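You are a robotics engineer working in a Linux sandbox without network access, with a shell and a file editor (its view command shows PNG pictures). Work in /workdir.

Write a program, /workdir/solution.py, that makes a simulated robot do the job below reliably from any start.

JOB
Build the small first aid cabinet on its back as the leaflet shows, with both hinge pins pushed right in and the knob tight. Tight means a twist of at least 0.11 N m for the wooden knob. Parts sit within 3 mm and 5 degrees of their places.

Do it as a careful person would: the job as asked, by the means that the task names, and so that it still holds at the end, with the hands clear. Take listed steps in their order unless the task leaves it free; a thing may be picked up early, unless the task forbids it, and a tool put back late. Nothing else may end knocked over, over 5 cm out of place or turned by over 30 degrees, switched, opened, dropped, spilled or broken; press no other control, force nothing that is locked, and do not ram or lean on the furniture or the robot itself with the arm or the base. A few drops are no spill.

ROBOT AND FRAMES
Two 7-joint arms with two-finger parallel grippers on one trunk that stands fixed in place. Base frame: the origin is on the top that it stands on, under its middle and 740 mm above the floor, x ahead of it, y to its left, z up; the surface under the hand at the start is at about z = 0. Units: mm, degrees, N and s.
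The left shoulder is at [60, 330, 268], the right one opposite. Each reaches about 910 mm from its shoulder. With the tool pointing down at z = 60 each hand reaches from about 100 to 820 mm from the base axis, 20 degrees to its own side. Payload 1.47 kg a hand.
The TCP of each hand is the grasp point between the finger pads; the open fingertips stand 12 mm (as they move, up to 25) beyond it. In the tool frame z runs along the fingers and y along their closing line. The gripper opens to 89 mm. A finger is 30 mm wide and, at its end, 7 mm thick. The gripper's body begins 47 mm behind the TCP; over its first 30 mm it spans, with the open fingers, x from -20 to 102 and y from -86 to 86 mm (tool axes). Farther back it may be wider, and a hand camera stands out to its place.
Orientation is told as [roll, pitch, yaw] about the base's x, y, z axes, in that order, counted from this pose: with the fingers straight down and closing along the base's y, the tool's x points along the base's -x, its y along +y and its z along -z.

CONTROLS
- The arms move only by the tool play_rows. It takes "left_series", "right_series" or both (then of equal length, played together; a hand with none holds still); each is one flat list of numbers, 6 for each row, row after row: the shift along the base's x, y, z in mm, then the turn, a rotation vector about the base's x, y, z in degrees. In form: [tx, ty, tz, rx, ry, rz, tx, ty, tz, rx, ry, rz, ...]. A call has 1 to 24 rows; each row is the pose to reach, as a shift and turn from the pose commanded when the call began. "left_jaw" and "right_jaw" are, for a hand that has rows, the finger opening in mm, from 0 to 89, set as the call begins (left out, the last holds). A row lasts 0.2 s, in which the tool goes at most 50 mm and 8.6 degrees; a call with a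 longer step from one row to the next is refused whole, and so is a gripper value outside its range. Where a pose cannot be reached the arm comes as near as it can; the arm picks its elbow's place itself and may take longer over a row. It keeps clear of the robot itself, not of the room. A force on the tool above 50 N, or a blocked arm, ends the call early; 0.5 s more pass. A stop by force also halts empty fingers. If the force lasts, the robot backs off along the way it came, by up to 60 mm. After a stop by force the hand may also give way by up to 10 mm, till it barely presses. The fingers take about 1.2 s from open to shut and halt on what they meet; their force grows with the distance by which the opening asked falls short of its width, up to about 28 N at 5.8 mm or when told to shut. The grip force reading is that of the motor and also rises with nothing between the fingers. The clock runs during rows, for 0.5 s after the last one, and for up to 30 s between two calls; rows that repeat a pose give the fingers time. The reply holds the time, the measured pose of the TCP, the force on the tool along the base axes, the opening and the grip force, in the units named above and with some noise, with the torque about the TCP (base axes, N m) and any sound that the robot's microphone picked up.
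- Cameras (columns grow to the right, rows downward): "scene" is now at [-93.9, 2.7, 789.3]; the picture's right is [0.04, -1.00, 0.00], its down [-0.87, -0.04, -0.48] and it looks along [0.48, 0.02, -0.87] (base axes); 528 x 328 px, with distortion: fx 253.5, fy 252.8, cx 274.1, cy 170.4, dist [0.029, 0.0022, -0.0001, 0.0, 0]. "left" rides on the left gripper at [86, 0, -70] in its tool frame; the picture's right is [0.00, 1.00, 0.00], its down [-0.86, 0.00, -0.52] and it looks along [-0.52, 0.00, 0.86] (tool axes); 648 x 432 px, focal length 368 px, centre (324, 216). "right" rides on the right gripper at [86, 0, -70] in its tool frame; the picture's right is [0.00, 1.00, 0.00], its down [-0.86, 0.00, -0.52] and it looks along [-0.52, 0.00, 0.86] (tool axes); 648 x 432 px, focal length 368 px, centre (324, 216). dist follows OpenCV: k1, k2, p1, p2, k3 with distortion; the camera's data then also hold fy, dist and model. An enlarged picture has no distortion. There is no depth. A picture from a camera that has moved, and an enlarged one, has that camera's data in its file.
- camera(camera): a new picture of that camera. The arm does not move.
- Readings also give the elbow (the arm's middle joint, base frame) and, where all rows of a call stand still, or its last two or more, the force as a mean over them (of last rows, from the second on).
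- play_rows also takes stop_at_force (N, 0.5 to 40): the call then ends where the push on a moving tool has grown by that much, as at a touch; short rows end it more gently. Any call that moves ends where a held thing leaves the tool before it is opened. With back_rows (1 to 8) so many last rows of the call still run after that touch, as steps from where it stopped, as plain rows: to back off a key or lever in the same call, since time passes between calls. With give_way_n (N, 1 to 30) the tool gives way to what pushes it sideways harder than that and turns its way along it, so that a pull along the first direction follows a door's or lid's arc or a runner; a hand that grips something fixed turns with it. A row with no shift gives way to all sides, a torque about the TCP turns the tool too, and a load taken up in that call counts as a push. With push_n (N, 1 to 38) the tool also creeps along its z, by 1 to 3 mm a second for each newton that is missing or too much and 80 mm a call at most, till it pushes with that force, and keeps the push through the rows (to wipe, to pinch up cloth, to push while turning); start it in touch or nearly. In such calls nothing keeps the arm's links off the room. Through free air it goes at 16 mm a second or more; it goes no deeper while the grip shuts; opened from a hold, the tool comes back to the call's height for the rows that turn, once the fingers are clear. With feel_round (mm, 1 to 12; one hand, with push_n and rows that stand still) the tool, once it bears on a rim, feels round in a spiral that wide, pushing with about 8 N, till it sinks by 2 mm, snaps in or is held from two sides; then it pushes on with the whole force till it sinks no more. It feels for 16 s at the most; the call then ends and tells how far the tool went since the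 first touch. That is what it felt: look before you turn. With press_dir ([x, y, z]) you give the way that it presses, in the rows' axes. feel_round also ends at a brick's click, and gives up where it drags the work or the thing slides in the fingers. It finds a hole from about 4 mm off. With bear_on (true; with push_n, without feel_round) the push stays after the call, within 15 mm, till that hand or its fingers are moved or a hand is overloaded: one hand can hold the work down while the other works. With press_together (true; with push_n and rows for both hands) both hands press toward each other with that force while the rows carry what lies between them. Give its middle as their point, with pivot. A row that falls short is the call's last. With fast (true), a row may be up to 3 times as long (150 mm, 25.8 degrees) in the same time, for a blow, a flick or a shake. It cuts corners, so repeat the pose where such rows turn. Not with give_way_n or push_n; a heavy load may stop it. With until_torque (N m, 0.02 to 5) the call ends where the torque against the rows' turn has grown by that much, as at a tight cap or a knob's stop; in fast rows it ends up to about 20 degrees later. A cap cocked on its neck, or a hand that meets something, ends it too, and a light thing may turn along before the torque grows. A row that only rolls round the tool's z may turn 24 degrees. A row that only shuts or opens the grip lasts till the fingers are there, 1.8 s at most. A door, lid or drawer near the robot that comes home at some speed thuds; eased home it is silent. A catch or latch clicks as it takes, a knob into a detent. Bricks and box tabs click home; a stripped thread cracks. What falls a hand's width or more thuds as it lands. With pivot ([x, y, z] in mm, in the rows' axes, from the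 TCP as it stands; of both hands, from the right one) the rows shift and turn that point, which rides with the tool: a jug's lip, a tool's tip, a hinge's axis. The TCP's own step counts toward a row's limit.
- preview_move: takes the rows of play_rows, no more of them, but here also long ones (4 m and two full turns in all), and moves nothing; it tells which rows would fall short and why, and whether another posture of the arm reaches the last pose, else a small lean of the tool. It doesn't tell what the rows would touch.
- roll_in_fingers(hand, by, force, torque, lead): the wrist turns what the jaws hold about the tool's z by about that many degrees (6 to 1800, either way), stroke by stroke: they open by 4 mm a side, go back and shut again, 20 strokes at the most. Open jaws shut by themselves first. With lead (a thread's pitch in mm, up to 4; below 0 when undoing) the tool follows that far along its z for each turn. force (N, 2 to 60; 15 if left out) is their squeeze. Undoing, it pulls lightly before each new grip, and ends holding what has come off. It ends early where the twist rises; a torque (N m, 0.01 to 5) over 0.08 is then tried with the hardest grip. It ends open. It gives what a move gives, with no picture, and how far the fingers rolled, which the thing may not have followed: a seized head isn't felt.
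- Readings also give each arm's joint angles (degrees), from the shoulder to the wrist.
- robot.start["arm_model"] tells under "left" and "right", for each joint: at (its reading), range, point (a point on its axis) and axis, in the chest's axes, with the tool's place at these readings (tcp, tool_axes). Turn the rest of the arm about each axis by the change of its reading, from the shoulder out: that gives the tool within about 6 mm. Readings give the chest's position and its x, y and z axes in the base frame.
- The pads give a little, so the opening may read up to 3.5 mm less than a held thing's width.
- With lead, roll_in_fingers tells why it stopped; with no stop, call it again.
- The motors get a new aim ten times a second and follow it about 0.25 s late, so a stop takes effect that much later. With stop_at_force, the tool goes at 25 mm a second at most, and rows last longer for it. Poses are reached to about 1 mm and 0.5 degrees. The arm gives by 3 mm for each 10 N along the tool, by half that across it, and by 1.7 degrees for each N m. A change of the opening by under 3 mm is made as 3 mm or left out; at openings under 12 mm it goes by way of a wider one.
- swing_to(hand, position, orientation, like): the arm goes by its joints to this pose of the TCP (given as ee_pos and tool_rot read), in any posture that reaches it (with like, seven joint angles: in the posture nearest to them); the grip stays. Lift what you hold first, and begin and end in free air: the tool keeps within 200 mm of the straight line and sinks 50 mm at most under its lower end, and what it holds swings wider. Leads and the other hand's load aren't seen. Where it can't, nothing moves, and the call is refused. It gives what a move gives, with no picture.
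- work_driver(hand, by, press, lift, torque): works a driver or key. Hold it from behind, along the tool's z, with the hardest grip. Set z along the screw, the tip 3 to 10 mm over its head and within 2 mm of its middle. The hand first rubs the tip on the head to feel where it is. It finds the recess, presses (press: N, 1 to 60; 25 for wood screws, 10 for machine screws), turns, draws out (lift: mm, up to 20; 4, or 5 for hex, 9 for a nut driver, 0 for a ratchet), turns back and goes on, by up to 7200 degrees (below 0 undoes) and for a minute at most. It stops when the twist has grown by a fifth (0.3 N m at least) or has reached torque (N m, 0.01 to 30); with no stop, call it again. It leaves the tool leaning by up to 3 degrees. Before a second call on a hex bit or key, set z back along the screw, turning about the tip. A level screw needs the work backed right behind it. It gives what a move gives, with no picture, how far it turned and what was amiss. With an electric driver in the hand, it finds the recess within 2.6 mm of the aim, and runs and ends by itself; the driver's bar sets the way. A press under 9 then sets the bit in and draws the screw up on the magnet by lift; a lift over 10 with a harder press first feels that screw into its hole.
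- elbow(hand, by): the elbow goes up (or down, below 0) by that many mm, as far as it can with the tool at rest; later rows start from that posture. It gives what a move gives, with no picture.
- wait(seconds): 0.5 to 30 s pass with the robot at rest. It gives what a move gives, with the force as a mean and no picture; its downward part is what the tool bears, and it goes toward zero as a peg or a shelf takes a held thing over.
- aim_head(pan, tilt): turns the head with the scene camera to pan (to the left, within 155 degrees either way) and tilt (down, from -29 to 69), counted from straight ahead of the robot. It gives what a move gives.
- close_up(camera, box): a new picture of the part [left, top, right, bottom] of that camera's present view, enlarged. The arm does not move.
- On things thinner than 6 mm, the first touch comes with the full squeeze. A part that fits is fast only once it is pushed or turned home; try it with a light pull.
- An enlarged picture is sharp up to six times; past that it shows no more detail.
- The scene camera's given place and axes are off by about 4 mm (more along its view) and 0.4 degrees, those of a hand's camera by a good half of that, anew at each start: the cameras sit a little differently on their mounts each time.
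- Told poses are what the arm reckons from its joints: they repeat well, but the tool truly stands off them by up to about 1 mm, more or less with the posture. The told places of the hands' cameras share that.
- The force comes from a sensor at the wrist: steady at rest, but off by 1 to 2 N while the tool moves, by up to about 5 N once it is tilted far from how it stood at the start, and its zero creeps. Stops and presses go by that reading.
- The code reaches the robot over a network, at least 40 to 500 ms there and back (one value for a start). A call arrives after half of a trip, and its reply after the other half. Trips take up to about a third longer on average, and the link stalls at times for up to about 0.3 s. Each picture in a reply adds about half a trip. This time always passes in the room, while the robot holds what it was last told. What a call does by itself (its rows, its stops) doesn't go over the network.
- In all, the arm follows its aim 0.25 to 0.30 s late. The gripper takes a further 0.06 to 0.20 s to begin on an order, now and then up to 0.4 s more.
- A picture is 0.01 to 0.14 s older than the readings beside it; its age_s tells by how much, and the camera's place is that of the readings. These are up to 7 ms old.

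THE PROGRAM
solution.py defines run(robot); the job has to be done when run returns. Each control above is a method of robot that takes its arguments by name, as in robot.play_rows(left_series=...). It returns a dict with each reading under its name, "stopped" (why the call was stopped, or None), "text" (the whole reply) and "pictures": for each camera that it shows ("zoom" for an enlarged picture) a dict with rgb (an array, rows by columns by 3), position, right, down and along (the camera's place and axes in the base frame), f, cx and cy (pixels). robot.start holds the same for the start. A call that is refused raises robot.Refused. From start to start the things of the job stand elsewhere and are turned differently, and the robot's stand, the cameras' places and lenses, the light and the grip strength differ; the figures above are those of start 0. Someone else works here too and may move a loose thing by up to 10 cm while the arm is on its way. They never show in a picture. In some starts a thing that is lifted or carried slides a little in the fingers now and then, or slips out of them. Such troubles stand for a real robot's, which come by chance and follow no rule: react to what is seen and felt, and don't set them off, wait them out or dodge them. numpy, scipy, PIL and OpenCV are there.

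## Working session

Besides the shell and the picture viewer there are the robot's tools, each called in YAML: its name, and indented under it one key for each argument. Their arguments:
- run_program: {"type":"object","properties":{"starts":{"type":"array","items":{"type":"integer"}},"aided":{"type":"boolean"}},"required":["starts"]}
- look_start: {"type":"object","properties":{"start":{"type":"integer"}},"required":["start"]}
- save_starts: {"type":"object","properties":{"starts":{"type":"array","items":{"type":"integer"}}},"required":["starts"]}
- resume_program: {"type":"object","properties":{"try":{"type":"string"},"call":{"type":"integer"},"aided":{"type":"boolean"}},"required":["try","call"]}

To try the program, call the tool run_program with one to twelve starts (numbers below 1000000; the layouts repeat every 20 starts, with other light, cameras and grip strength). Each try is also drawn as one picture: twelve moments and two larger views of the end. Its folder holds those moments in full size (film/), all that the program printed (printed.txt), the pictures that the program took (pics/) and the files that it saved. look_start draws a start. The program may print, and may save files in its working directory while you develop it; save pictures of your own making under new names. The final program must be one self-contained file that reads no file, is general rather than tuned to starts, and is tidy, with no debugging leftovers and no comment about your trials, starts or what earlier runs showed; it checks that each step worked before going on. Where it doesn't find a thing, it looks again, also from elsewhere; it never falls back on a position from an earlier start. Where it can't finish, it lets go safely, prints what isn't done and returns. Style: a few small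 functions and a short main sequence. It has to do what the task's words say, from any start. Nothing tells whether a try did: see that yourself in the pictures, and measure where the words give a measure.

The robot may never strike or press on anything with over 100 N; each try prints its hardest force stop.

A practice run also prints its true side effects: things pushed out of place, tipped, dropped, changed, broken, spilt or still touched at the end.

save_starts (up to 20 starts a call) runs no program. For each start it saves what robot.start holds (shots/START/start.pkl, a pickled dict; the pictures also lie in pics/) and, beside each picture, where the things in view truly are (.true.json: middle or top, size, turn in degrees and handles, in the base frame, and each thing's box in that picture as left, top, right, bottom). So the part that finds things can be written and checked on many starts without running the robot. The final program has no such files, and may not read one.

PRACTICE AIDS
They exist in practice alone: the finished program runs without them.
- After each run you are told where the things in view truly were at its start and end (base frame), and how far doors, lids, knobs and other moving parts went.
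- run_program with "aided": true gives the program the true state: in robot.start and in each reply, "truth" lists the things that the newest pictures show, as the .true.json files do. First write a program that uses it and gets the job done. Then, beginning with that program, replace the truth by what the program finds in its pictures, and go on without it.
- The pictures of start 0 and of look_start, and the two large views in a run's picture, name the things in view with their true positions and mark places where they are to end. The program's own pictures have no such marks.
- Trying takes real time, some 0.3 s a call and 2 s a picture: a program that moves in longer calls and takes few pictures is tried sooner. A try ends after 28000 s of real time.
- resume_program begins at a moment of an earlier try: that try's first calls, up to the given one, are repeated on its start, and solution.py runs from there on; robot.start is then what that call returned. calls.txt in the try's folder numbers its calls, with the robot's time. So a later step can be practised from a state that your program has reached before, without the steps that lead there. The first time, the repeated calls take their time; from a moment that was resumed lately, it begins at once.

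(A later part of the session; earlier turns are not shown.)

View /workdir/pics/a.png

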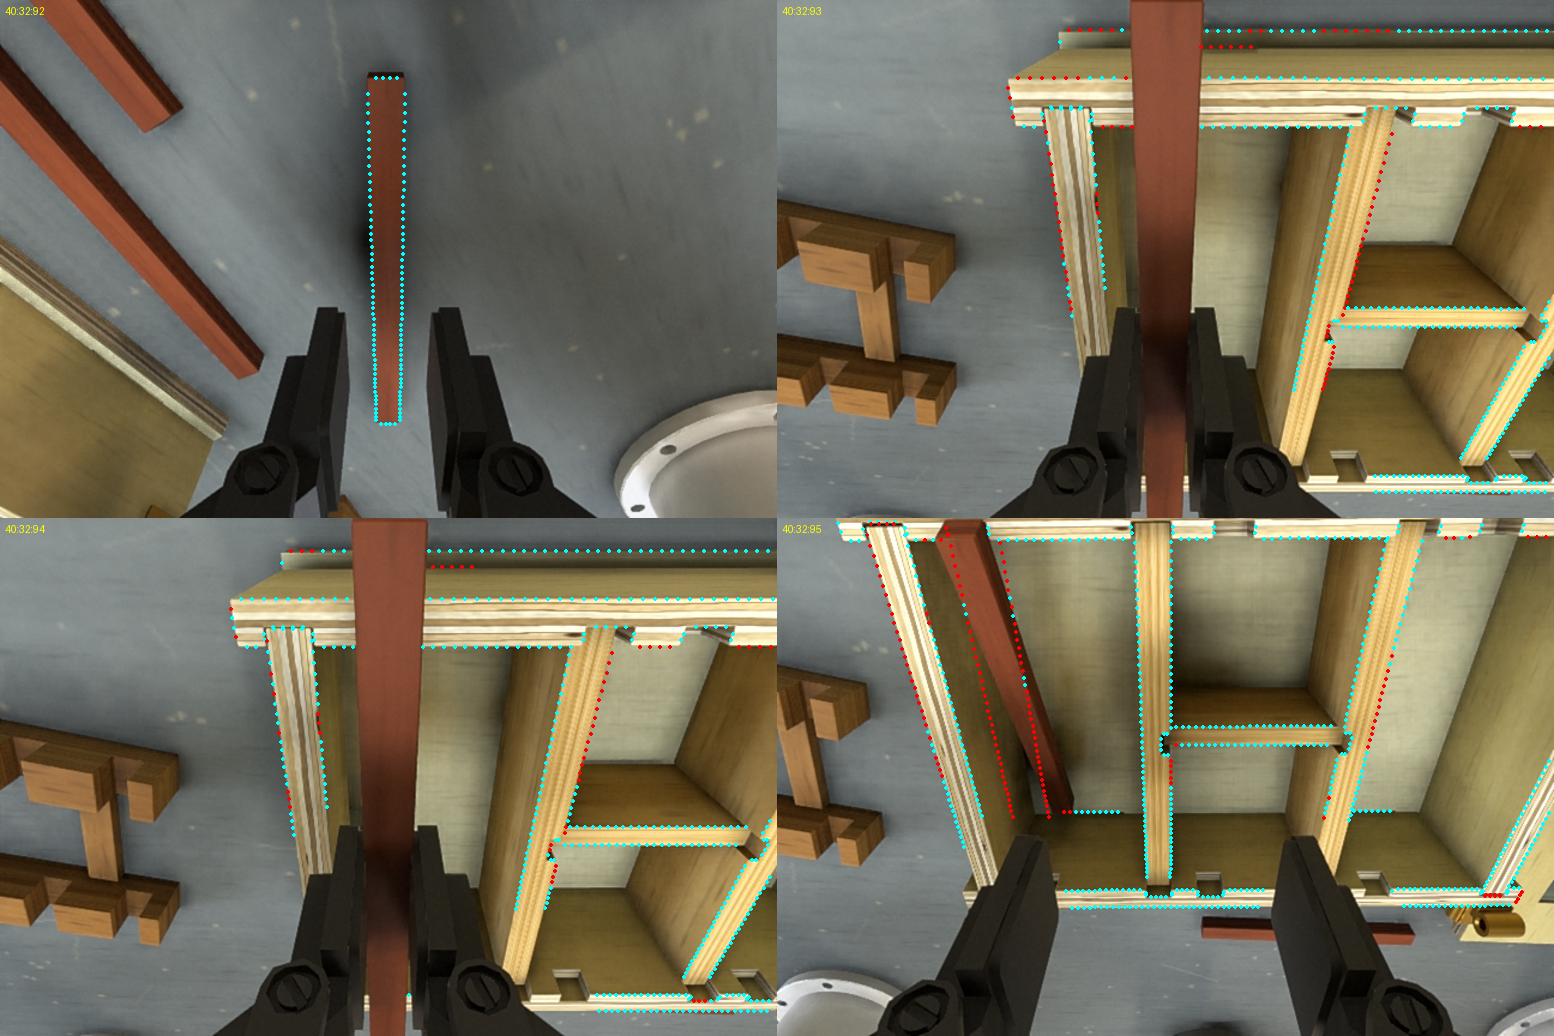

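```bash
cd /workdir/dev; wc -l p*.py devtools.py; cat p0_head.py p1_shapes.py p2_vision.py
```

```text
   70 p0_head.py
  121 p1_shapes.py
  159 p2_vision.py
  169 p3_hands.py
  514 p4_job.py
   20 pk.py
  104 devtools.py
 1157 total
"""Builds the first aid cabinet of the leaflet, lying on its back.

Every part is found by fitting its outline to pictures of the hand cameras. A pose is a 4 x 4
matrix in mm. A part's origin is the middle of its top face, with x along its length and z up.
"""
import itertools
from contextlib import suppress
from dataclasses import dataclass

import cv2
import numpy as np
from scipy.spatial.transform import Rotation


class Trouble(Exception):
    """A step did not work."""


class Blocked(Trouble):
    """A hand did not get where it was sent."""


# ---------------------------------------------------------------- poses

def pose(x=0.0, y=0.0, z=0.0, yaw=0.0, pitch=0.0, roll=0.0):
    T = np.eye(4)
    T[:3, :3] = Rotation.from_euler("xyz", [roll, pitch, yaw], degrees=True).as_matrix()
    T[:3, 3] = x, y, z
    return T


def nudge(step):
    """The pose for a shift and a rotation vector in degrees."""
    T = pose(*step[:3])
    T[:3, :3] = Rotation.from_rotvec(step[3:], degrees=True).as_matrix()
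    return T


def as_step(T):
    return np.r_[T[:3, 3], Rotation.from_matrix(T[:3, :3]).as_rotvec(degrees=True)]


def inv(T):
    return np.linalg.inv(T)


def apply(T, points):
    return np.asarray(points, float) @ T[:3, :3].T + T[:3, 3]


def yaw_of(T):
    return np.degrees(np.arctan2(T[1, 0], T[0, 0]))


def wrap(angle):
    return (angle + 180) % 360 - 180


def level(T):
    return pose(*T[:3, 3], yaw_of(T))


def distance(T, point):
    """How far a pose is from a point, seen from above."""
    return np.linalg.norm(T[:2, 3] - point[:2])


def unit(v):
    return v / np.maximum(np.linalg.norm(v, axis=-1, keepdims=True), 1e-9)


# ---------------------------------------------------------------- shapes of the parts

# Weights of red, green and blue under which a material is brighter than what is around it.
PALE, RED, GREEN = (0.5, 0.5, 0), (1.5, -1.5, 0), (-0.5, 1, 0)
BRASS, STEEL, SHINY = (0, 1, -1.5), (-0.7, 0, 1), (1, 0, -0.4)


def edge(a, b, out, tint, gap=4.0):
    """Rows of [point, tangent, outward direction, tint] along a straight edge."""
    a, b = np.array(a, float), np.array(b, float)
    count = max(2, round(np.linalg.norm(b - a) / gap))
    points = a + (b - a) * ((np.arange(count) + 1) / (count + 1))[:, None]
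    return np.c_[points, np.tile(np.r_[unit(b - a), out, tint], (count, 1))]


def outline(corners, z=0.0, tint=PALE, gap=4.0):
    """The rim of a level face, anticlockwise round the material."""
    corners = np.c_[corners, np.full(len(corners), z)]
    return np.vstack([edge(a, b, np.cross(unit(b - a), (0, 0, 1)), tint, gap)
                      for a, b in zip(corners, np.roll(corners, -1, 0))])


def rectangle(length, width, x=0.0, y=0.0):
    return [(x + i * length / 2, y + j * width / 2) for i, j in ((-1, -1), (1, -1), (1, 1), (-1, 1))]


def block(length, width, top, foot, x=0.0, y=0.0):
    return [(x - length / 2, y - width / 2, foot), (x + length / 2, y + width / 2, top)]


class Shape:
    """What shows of a part (fixed edges, and contours that depend on the eye) and what it hides."""

    def __init__(self, edges, blocks, contours=()):
        self.edges = np.vstack([np.zeros((0, 12)), *edges])
        self.blocks, self.contours = np.array(blocks, float), contours

    def seen_from(self, eye):
        return np.vstack([self.edges, *(contour(eye) for contour in self.contours)])


def board(length, thick, height, cuts=(), cut_width=13, cut_depth=5, extra=()):
    """A board on edge, with grooves or notches at the given places in its +y face."""
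    corners = rectangle(length, thick)
    for x in sorted(cuts, reverse=True):
        a, b, c, d = rectangle(cut_width, cut_depth, x, (thick - cut_depth) / 2)
        corners[-1:-1] = c, b, a, d
    return Shape([outline(corners, gap=3)], [block(length, thick, 0, -height), *extra])


def turned(profile, tint, frame=np.eye(4)):
    """The contour, for any eye, of a round piece given by (radius, z) from foot to top."""
    profile = np.array(profile, float)
    normals = unit(np.diff(profile, axis=0))[:, ::-1] * (1, -1)
    angles = np.linspace(0, 2 * np.pi, 36, endpoint=False)
    radial = np.c_[np.cos(angles), np.sin(angles), 0 * angles]

    def contour(eye):
        eye = apply(inv(frame), eye)
        facing = [n[0] * (radial @ eye - r) + n[1] * (eye[2] - z) > 0 for (r, z), n in zip(profile, normals)]
        rows = []
        for i, (r, z) in enumerate(profile[1:-1]):
            n = normals[i] + normals[i + 1]
            rim = np.c_[r * radial + (0, 0, z), np.cross((0, 0, 1), radial), n[0] * radial + (0, 0, n[1]), [tint] * 36]
            rows.append(rim[facing[i] != facing[i + 1]])
        for (r, z), (r2, z2), n in zip(profile, profile[1:], normals):
            cosine = (r * n[0] - n[1] * (eye[2] - z)) / (n[0] * np.hypot(*eye[:2]) + 1e-9)
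            for turn in (-1, 1) if abs(cosine) < 1 else ():
                out = pose(yaw=np.degrees(np.arctan2(eye[1], eye[0]) + turn * np.arccos(cosine)))[:3, 0]
                rows.append(edge(r * out + (0, 0, z), r2 * out + (0, 0, z2), out, tint, gap=1.5))
        return carried(frame, np.vstack(rows))
    return contour


def bar(length, width, height, tint):
    """The contour, for any eye above it, of a square bar."""
    rim = outline(rectangle(length, width), tint=tint, gap=3)

    def contour(eye):
        rows = rim.copy()
        rows[np.sum((eye - rim[:, :3]) * rim[:, 6:9], 1) > 0, 2] -= height
        return rows
    return contour


def carried(T, rows):
    return np.c_[apply(T, rows[:, :3]), rows[:, 3:6] @ T[:3, :3].T, rows[:, 6:9] @ T[:3, :3].T, rows[:, 9:]]


END_X, SHELF_X, RAIL_X, SIDE_Y = (-126, 126), (-42, 42), (-100, -16, 68), 83
GROOVES = END_X + SHELF_X
MORTISES = [rectangle(41, 13, x, y)[::-1] for x in (-85, 85) for y in (-SIDE_Y, SIDE_Y)]

PANEL = Shape([outline(c) for c in [rectangle(280, 190), *MORTISES]], [block(280, 190, 0, -12)])
HINGE_SIDE = board(280, 12, 66, GROOVES + RAIL_X, extra=[block(18, 14, 12, -18, x, -13) for x in (-131, 131)])
PLAIN_SIDE = board(280, 12, 66, GROOVES + tuple(-x for x in RAIL_X))
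END_BOARD = board(163, 12, 66)
SHELF = board(163, 12, 58, [0], 10, 4)
DIVIDER = board(79, 9, 50)
RAIL = Shape([], [block(163, 12, 0, -12)], [bar(163, 12, 12, RED)])
CROSS = [apply(pose(yaw=yaw), (x, y, 0))[:2] for yaw in (0, 90, 180, 270) for x, y in ((33, -11), (33, 11), (11, 11))]
DOOR = Shape([outline(rectangle(280, 178)), outline(rectangle(200, 104)[::-1]), outline(CROSS, 12, GREEN),
              *(edge((x + 9 * s, -90, 2), (x + 9 * s, -97, 2), (s, 0, 0), SHINY, 1) for x in (-112.5, 112.5) for s in (-1, 1))],
             [*(block(280, 37, 0, -12, 0, y) for y in (-70.5, 70.5)), *(block(40, 178, 0, -12, x) for x in (-120, 120)),
              block(66, 22, 12, 0), block(22, 66, 12, 0),
              *(block(18, 36, 2, -12, x, -85) for x in (-112.5, 112.5))])
KNOB = Shape([], [block(21, 21, -4, -14)], [turned([(0, -14), (15, -14), (15, -4), (0, 0)], RED),
                                           turned([(0, -30), (9, -30), (9, -14)], RED)])
PIN = Shape([], [block(14, 8, 4, -4, 7.5)], [turned([(0, 0), (5, 0), (6, 1), (6, 14), (5, 15), (0, 15)], BRASS, pose(pitch=90)),
                                            turned([(0, -39), (1.2, -39), (2.5, -35), (2.5, 0)], STEEL, pose(pitch=90))])


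def joined(parts):
    """One shape from (shape, pose) pairs that stand square to each other."""
    edges, blocks = [], []
    for shape, T in parts:
        edges.append(carried(T, shape.edges))
        blocks.extend(np.sort(apply(T, shape.blocks), axis=1))
    return Shape(edges, blocks)


# ---------------------------------------------------------------- seeing

class Picture:
    """A picture with its camera's pose, and the (pose, blocks) of the fingers in front of it."""

    def __init__(self, data, camera, screens=()):
        self.rgb = data["rgb"].astype(np.float32)
        self.f, self.centre = data["f"], np.array([data["cx"], data["cy"]]) - 0.5
        self.camera, self.screens = camera, list(screens)

    def project(self, points):
        p = apply(inv(self.camera), points)
        return self.centre + self.f * p[..., :2] / np.maximum(p[..., 2:], 1)

    def colours(self, uv):
        return cv2.remap(self.rgb, uv.astype(np.float32), None, cv2.INTER_LINEAR, borderMode=cv2.BORDER_REPLICATE)

    def shows(self, points, screens=()):
        """Which of the points are in the picture and behind none of the blocks."""
        uv = self.project(points)
        clear = np.all((uv > 3) & (uv < np.array(self.rgb.shape[1::-1]) - 4), axis=1)
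        for T, blocks in [*self.screens, *screens]:
            eye = apply(inv(T), self.camera[:3, 3])
            rays = apply(inv(T), points) - eye + 1e-9
            ends = (blocks - eye)[:, :, None] / rays
            enter, leave = ends.min(1).max(2), ends.max(1).min(2)
            clear &= ~np.any((enter < leave) & (leave > 0) & (enter < 1 - 1.5 / np.linalg.norm(rays, axis=1)), axis=0)
        return clear


def edges_in_view(pic, shape, T, screens):
    rows = shape.seen_from(apply(inv(T), pic.camera[:3, 3]))
    return rows[pic.shows(apply(T, rows[:, :3]), [(T, shape.blocks), *screens])]


def likeness(shape, T, pic, screens=(), pick=np.min):
    """The share of the lengthwise or of the crosswise edges, as picked, that show where the pose has them."""
    rows = edges_in_view(pic, shape, T, screens)
    if not len(rows):
        return 0.0
    across = rows[:, None, :3] + np.array([-2.1, -1.4, -0.7, 0.7, 1.4, 2.1])[:, None] * rows[:, None, 6:9]
    colours = pic.colours(pic.project(apply(T, across)))
    values = np.einsum("nsc,nc->ns", colours, rows[:, 9:])
    step = (values[:, :3].mean(1) - values[:, 3:].mean(1)) / (colours[:, :3].mean((1, 2)) + 40)
    facing = rows[:, 6:8] ** 2
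    return pick(np.clip(step / 0.15, 0, 1) @ facing / (facing.sum(0) + 0.5))


def match_edges(pic, shape, T, reach, screens):
    """For the shape's edge points in view: the point, the outward normal in the picture,
    the pixels by which the edge truly lies farther out, and its contrast."""
    rows = edges_in_view(pic, shape, T, screens)
    if not len(rows):
        return np.zeros((0, 3)), np.zeros((0, 2)), np.zeros(0), np.zeros(0)
    points = apply(T, rows[:, :3])
    uv = pic.project(points)
    along, out = (pic.project(apply(T, rows[:, :3] + rows[:, k:k + 3])) - uv for k in (3, 6))
    normal = unit(along)[:, ::-1] * (1, -1)
    normal *= np.where(np.sum(normal * out, 1) < 0, -1, 1)[:, None]
    width = np.clip(reach * pic.f / np.linalg.norm(points - pic.camera[:3, 3], axis=1), 2, 30)
    steps = np.arange(-width.max() - 4, width.max() + 4, 0.5)
    lines = uv[:, None] + steps[:, None] * normal[:, None]
    colours = sum(pic.colours(lines + k * along[:, None]) for k in (-0.8, -0.4, 0, 0.4, 0.8)) / 5
    drop, light_drop = (-cv2.GaussianBlur(np.gradient(np.einsum("nsc,nc->ns", c, rows[:, 9:]), axis=1), (0, 1), 1.2)
                        for c in (7 * colours, colours ** 2.4))
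    peak = (drop[:, 1:-1] >= drop[:, :-2]) & (drop[:, 1:-1] > drop[:, 2:]) & (abs(steps[1:-1]) < width[:, None] + 0.5)
    merit = np.where(peak, drop[:, 1:-1], 0) * np.exp(-0.5 * (steps[1:-1] / width[:, None]) ** 2)
    i, k = np.arange(len(rows)), merit.argmax(1) + 1
    contrast = np.where(merit.max(1) > 0, drop[i, k], 0)
    # A blurred edge is centred where the light, not the pixel value, falls fastest.
    k = np.clip(k, 3, len(steps) - 4)
    k += np.argmax([light_drop[i, k + j] for j in range(-2, 3)], axis=0) - 2
    before, top, after = (light_drop[i, k + j] for j in (-1, 0, 1))
    offset = steps[k] + 0.25 * np.clip((after - before) / np.maximum(2 * top - before - after, 1e-6), -1, 1)
    return points, normal, offset, contrast


def edge_slopes(pic, points, normal, frame):
    """How each edge point moves along its normal when the frame that carries it is nudged."""
    p = apply(inv(pic.camera), points)
    grad = np.c_[normal, -np.sum(normal * p[:, :2], 1) / p[:, 2]] * pic.f / p[:, 2:]
    grad = grad @ pic.camera[:3, :3].T @ frame[:3, :3]
    return np.c_[grad, np.radians(np.cross(apply(inv(frame), points), grad))]


def edge_weights(offset, contrast, slack):
    return np.clip((contrast - 5) / 25, 0, 1) / (1 + (offset / slack) ** 2) ** 2


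def fit(shape, guess, pics, spread, screens=(), reach=4.0):
    """The pose near the guess that suits the pictures best, and its likeness in the worst of them.
    spread is how far the guess may be off along and about its own axes."""
    T, bleed = guess, 0.0
    prior = np.diag(1 / np.r_[spread, 0.1] ** 2)
    for now in np.geomspace(reach, 0.5, 9):
        H, g = prior.copy(), -prior @ np.r_[as_step(inv(guess) @ T), bleed]
        for pic in pics:
            points, normal, offset, contrast = match_edges(pic, shape, T, now, screens)
            scale = pic.f / np.linalg.norm(points - pic.camera[:3, 3], axis=1)
            J = np.c_[edge_slopes(pic, points, normal, T), np.ones(len(points))]
            w = edge_weights(offset - bleed, contrast, np.maximum(0.8 * now * scale, 0.8))
            H += J.T @ (J * w[:, None])
            g += J.T @ (w * (offset - bleed))
        step = np.linalg.solve(H, g)
        T, bleed = T @ nudge(step[:6]), bleed + step[6]
    return T, min(likeness(shape, T, pic, screens) for pic in pics)


def search(shape, height, pic, count=8, cell=2.0, span=300):
    """Level poses at a given height where a picture shows outlines like the shape's."""
    eye, along = pic.camera[:3, 3], pic.camera[:3, 2]
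    middle = eye + along * (height - eye[2]) / along[2]
    steps = np.arange(-span, span, cell)
    grid = middle + np.stack([*np.meshgrid(steps, steps), np.zeros((len(steps),) * 2)], -1)
    colours = pic.colours(pic.project(grid))
    shown = pic.shows(grid.reshape(-1, 3)).reshape(grid.shape[:2])
    rows = shape.seen_from(np.array([0, 0, 400.0]))
    rows = rows[abs(rows[:, 2]) < 5]
    facing = unit(rows[:, 6:8]) ** 2
    weights = facing @ facing.sum(0) ** -0.7
    answers = {}
    for tint in set(map(tuple, rows[:, 9:])):
        slope = np.stack([cv2.Scharr(colours @ np.float32(tint), -1, *d) / 16 for d in ((1, 0), (0, 1))], -1)
        size = np.linalg.norm(slope, axis=-1)
        for k in range(24):
            answer = np.clip(-unit(slope) @ pose(yaw=15 * k)[:2, 0], 0, 1) ** 6 * size / (size + 20) * shown
            answers[tint, k] = np.pad(cv2.blur(answer.astype(np.float32), (2, 2)), 100)
    best, best_yaw = np.zeros((2, *shown.shape), np.float32)
    for yaw in np.arange(0, 360, np.clip(np.degrees(1.5 * cell / abs(rows[:, 0]).max()), 1.5, 15)):
        total = np.zeros_like(best)
        for row, weight in zip(carried(pose(yaw=yaw), rows), weights):
            j, i = np.round(row[:2] / cell).astype(int) + 100
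            answer = answers[tuple(row[9:]), round(np.degrees(np.arctan2(row[7], row[6])) / 15) % 24]
            cv2.scaleAdd(answer[i:i + len(steps), j:j + len(steps)], weight, total, total)
        best_yaw[total > best] = yaw
        best = np.maximum(best, total)
    peaks = np.argwhere(best == cv2.dilate(best, np.ones((13, 13))))
    return [pose(*grid[i, j], best_yaw[i, j]) for i, j in sorted(peaks, key=lambda p: -best[p[0], p[1]])[:count]]


def fit_mount(shape, guess, pics):
    """The error in the camera's pose that makes its pictures of one level shape agree, and that shape's pose."""
    T, error, told = guess, np.eye(4), [pic.camera for pic in pics]
    prior = np.diag(1 / np.array([20, 20, 0.5, 0.1, 0.1, 5, 3, 3, 3, 0.3, 0.3, 0.3]) ** 2)
    for reach in np.geomspace(8, 1, 10):
        H, g = prior.copy(), -prior @ np.r_[as_step(inv(guess) @ T), as_step(error)]
        for pic in pics:
            points, normal, offset, contrast = match_edges(pic, shape, T, reach, [])
            J = np.c_[edge_slopes(pic, points, normal, T), -edge_slopes(pic, points, normal, pic.camera)]
            w = 0.1 * edge_weights(offset, contrast, reach)
            H += J.T @ (J * w[:, None])
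            g += J.T @ (w * offset)
        step = np.linalg.solve(H, g)
        T, error = T @ nudge(step[:6]), error @ nudge(step[6:])
        for pic, camera in zip(pics, told):
            pic.camera = camera @ error
    return error, T
```

```bash
cd /workdir/dev; cat p3_hands.py
```

```text
# ---------------------------------------------------------------- hands

TRAVEL_HEIGHT = 190
EASY_POSTURE = [-34, -32, 0, 135, 0, 78, -124]


def camera_pose(data):
    T = pose(*data["position"])
    T[:3, :3] = Rotation.from_matrix(np.c_[data["right"], data["down"], data["along"]]).as_matrix()
    return T


def finger_reach(opening):
    """How far the fingertips stand beyond the grasp point."""
    return np.interp(opening, [12, 30, 45, 60, 70, 89], [25.2, 25, 23.8, 21, 18.5, 12])


class Hand:
    """One arm. Its pose has z up along the fingers, y along their closing line, and the camera towards -x."""

    def __init__(self, robot, name):
        self.robot, self.name, self.side = robot, name, 1 if name == "left" else -1
        self.shoulder = np.array([60, 330 * self.side])
        self.reading = robot.start
        self.mount = inv(self.now()) @ camera_pose(robot.start["pictures"][name])
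        self.part = self.held = self.way = None  # what it holds, how, and by which way

    def read(self, key):
        return np.array(self.reading[f"{self.name}_{key}"])

    def now(self):
        return pose(*self.read("ee_pos"), *self.read("tool_rot")[::-1])

    def gap(self, goal):
        """The largest of the mm and degrees by which the hand is off a pose."""
        return np.abs(as_step(inv(goal) @ self.now())).max()

    def outward(self, T):
        """The direction from the shoulder to a pose."""
        return np.degrees(np.arctan2(*(T[:2, 3] - self.shoulder)[::-1]))

    def twist(self, T):
        """How far the wrist is from the middle of its range at a pose; near a half turn, on the side where it is now."""
        bias = 0.1 * self.side * self.read("joint angles")[6]
        return bias + wrap(yaw_of(T) - self.outward(T) - 180 - bias)

    def between(self, start, goal, share):
        """A pose on the straight way to a goal, with the wrist turning within its range."""
        first, last = (self.outward(T) + 180 + self.twist(T) for T in (start, goal))
        lean = pose(yaw=-first) @ start
        tilt = as_step(pose(yaw=-last) @ goal @ inv(lean))[3:]
        T = pose(yaw=first + share * (last - first)) @ nudge(np.r_[0, 0, 0, share * tilt]) @ lean
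        T[:3, 3] = start[:3, 3] + share * (goal - start)[:3, 3]
        return T

    def line(self, start, goal, stride, turn=7.0):
        half = as_step(inv(start) @ self.between(start, goal, 0.5))
        count = int(2 * max(np.linalg.norm(half[:3]) / stride, np.linalg.norm(half[3:]) / turn)) + 1
        return [self.between(start, goal, (i + 1) / count) for i in range(count)]

    def route(self, goal):
        """The corners of a way up, over everything on the table, and down to a goal."""
        return [pose(z=max(TRAVEL_HEIGHT - T[2, 3], 0)) @ T for T in (self.now(), goal)] + [goal]

    def series(self, poses):
        now, rows = self.now(), [np.zeros(6)]
        for T in poses:
            turn = as_step(T @ inv(now))[3:]
            turn = min(turn, turn - 360 * unit(turn), key=lambda v: np.linalg.norm(v - rows[-1][3:]))
            rows.append(np.r_[(T - now)[:3, 3], turn])
        return {f"{self.name}_series": np.round(rows[1:], 2).ravel().tolist()}

    def reaches(self, goal, *further):
        corners = [self.now(), *self.route(goal), *further]
        path = [T for a, b in zip(corners, corners[1:]) for T in self.line(a, b, 200, 60)]
        try:
            return "short" not in self.robot.preview_move(**self.series(path))["text"]
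        except self.robot.Refused:
            return False

    def play(self, poses, **options):
        """Goes through the poses, a row each; tells whether that was stopped."""
        self.reading = self.robot.play_rows(**self.series(poses), **options)
        if self.part:
            self.part.last = self.now() @ self.held
            if self.read("grip_width") < self.part.width - 4:
                name, self.part = self.part.name, None
                raise Trouble(f"the {name} slipped out of the fingers")
        return bool(self.reading["stopped"])

    def move(self, goal, stride=40.0, settle=2):
        """A straight move through free air."""
        path = self.line(self.now(), goal, stride) + [goal] * settle
        for i in range(0, len(path), 22):
            poses = path[i:i + 22]
            if self.play(poses) or self.gap(poses[-1]) > 8:
                raise Blocked(f"the {self.name} hand does not get through")

    def push(self, shift, force, stride=5.0):
        """A slow shift that ends where it meets that force; tells whether it did."""
        goal = pose(*shift) @ self.now()
        stride = max(stride, np.linalg.norm(shift) / 21)
        return self.play(self.line(self.now(), goal, stride) + [goal], stop_at_force=force)

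    def peck(self, start, shift, force, stride=1.5):
        """A push from a pose close by. The arm makes no tiny steps, hence the detour."""
        detour = pose(z=4) @ start @ pose(yaw=1.5)
        path = self.line(start, pose(*shift) @ start, stride)
        return self.play([*self.line(self.now(), detour, 40), start, start, *path, path[-1]], stop_at_force=force)

    def shift_load(self, goal, stride=40.0):
        self.move(goal @ inv(self.held), stride)

    def offset(self, target):
        """Where the load is, along and about the axes of its target."""
        return as_step(inv(target) @ self.now() @ self.held)

    def raise_elbow(self):
        """Turning the hand swings the elbow aside bit by bit, till a joint runs out of room; this undoes that."""
        if abs(self.read("joint angles")[2]) > 20:
            self.reading = self.robot.elbow(hand=self.name, by=300)

    def travel(self, goal):
        for T in self.route(goal):
            if T is goal or self.gap(T) > 2:
                self.raise_elbow()
                self.move(T, settle=2 * (T is goal))

    def park(self):
        """Goes aside, and there into a posture that leaves all joints room."""
        aside = pose(310, 500 * self.side, 300, 90 * self.side)
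        with suppress(Blocked):
            if self.gap(aside) > 5:
                self.travel(aside)
        if self.now()[2, 3] < TRAVEL_HEIGHT - 10:
            self.push(20 * unit(self.now()[:3, 3]), 10)  # away from the trunk
            raise Trouble(f"the {self.name} hand does not get up")
        if self.gap(aside) > 5 or np.abs(self.read("joint angles") - EASY_POSTURE).max() > 20:
            self.reading = self.robot.swing_to(hand=self.name, position=aside[:3, 3].tolist(),
                                               orientation=[0, 0, 90 * self.side], like=EASY_POSTURE)

    def grip(self, opening, at=None):
        self.play([self.now() if at is None else at], **{f"{self.name}_jaw": float(opening)})
        return float(self.read("grip_width"))

    def let_go(self):
        self.part = None
        self.grip(min(self.read("grip_width") + 8, 89))
        self.move(pose(z=60) @ self.now(), stride=20)

    def look(self):
        half = self.read("grip_width") / 2
        fingers = [block(34, 18, 47, -finger_reach(2 * half) - 2, 0, s * (half + 8)) for s in (-1, 1)]
        links = [block(36, 28, 47, 8, 0, s * (half + 13)) for s in (-1, 1)]
        data = self.robot.camera(camera=self.name)["pictures"][self.name]
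        return Picture(data, self.now() @ self.mount, [(self.now(), np.array(fingers + links))])

    def light_across_fingers(self, heights):
        """Places along the closing line, and at which of them a new picture shows other than the black finger fronts."""
        across, pic = np.arange(-14, 14, 0.05), self.look()
        red = pic.colours(pic.project(apply(self.now(), [[(-15, y, z) for y in across] for z in heights])))[..., 0]
        return across, red > 1.5 * np.percentile(red, 10) + 11

    def viewpoint(self, target, away, yaw, tilt=10.0):
        """The pose from which the camera looks at a point, tilt degrees forward of straight down."""
        T = pose(yaw=yaw * self.side, pitch=31 - tilt)
        T[:3, 3] = target - apply(T @ self.mount, (0, 0, away))
        return T
```

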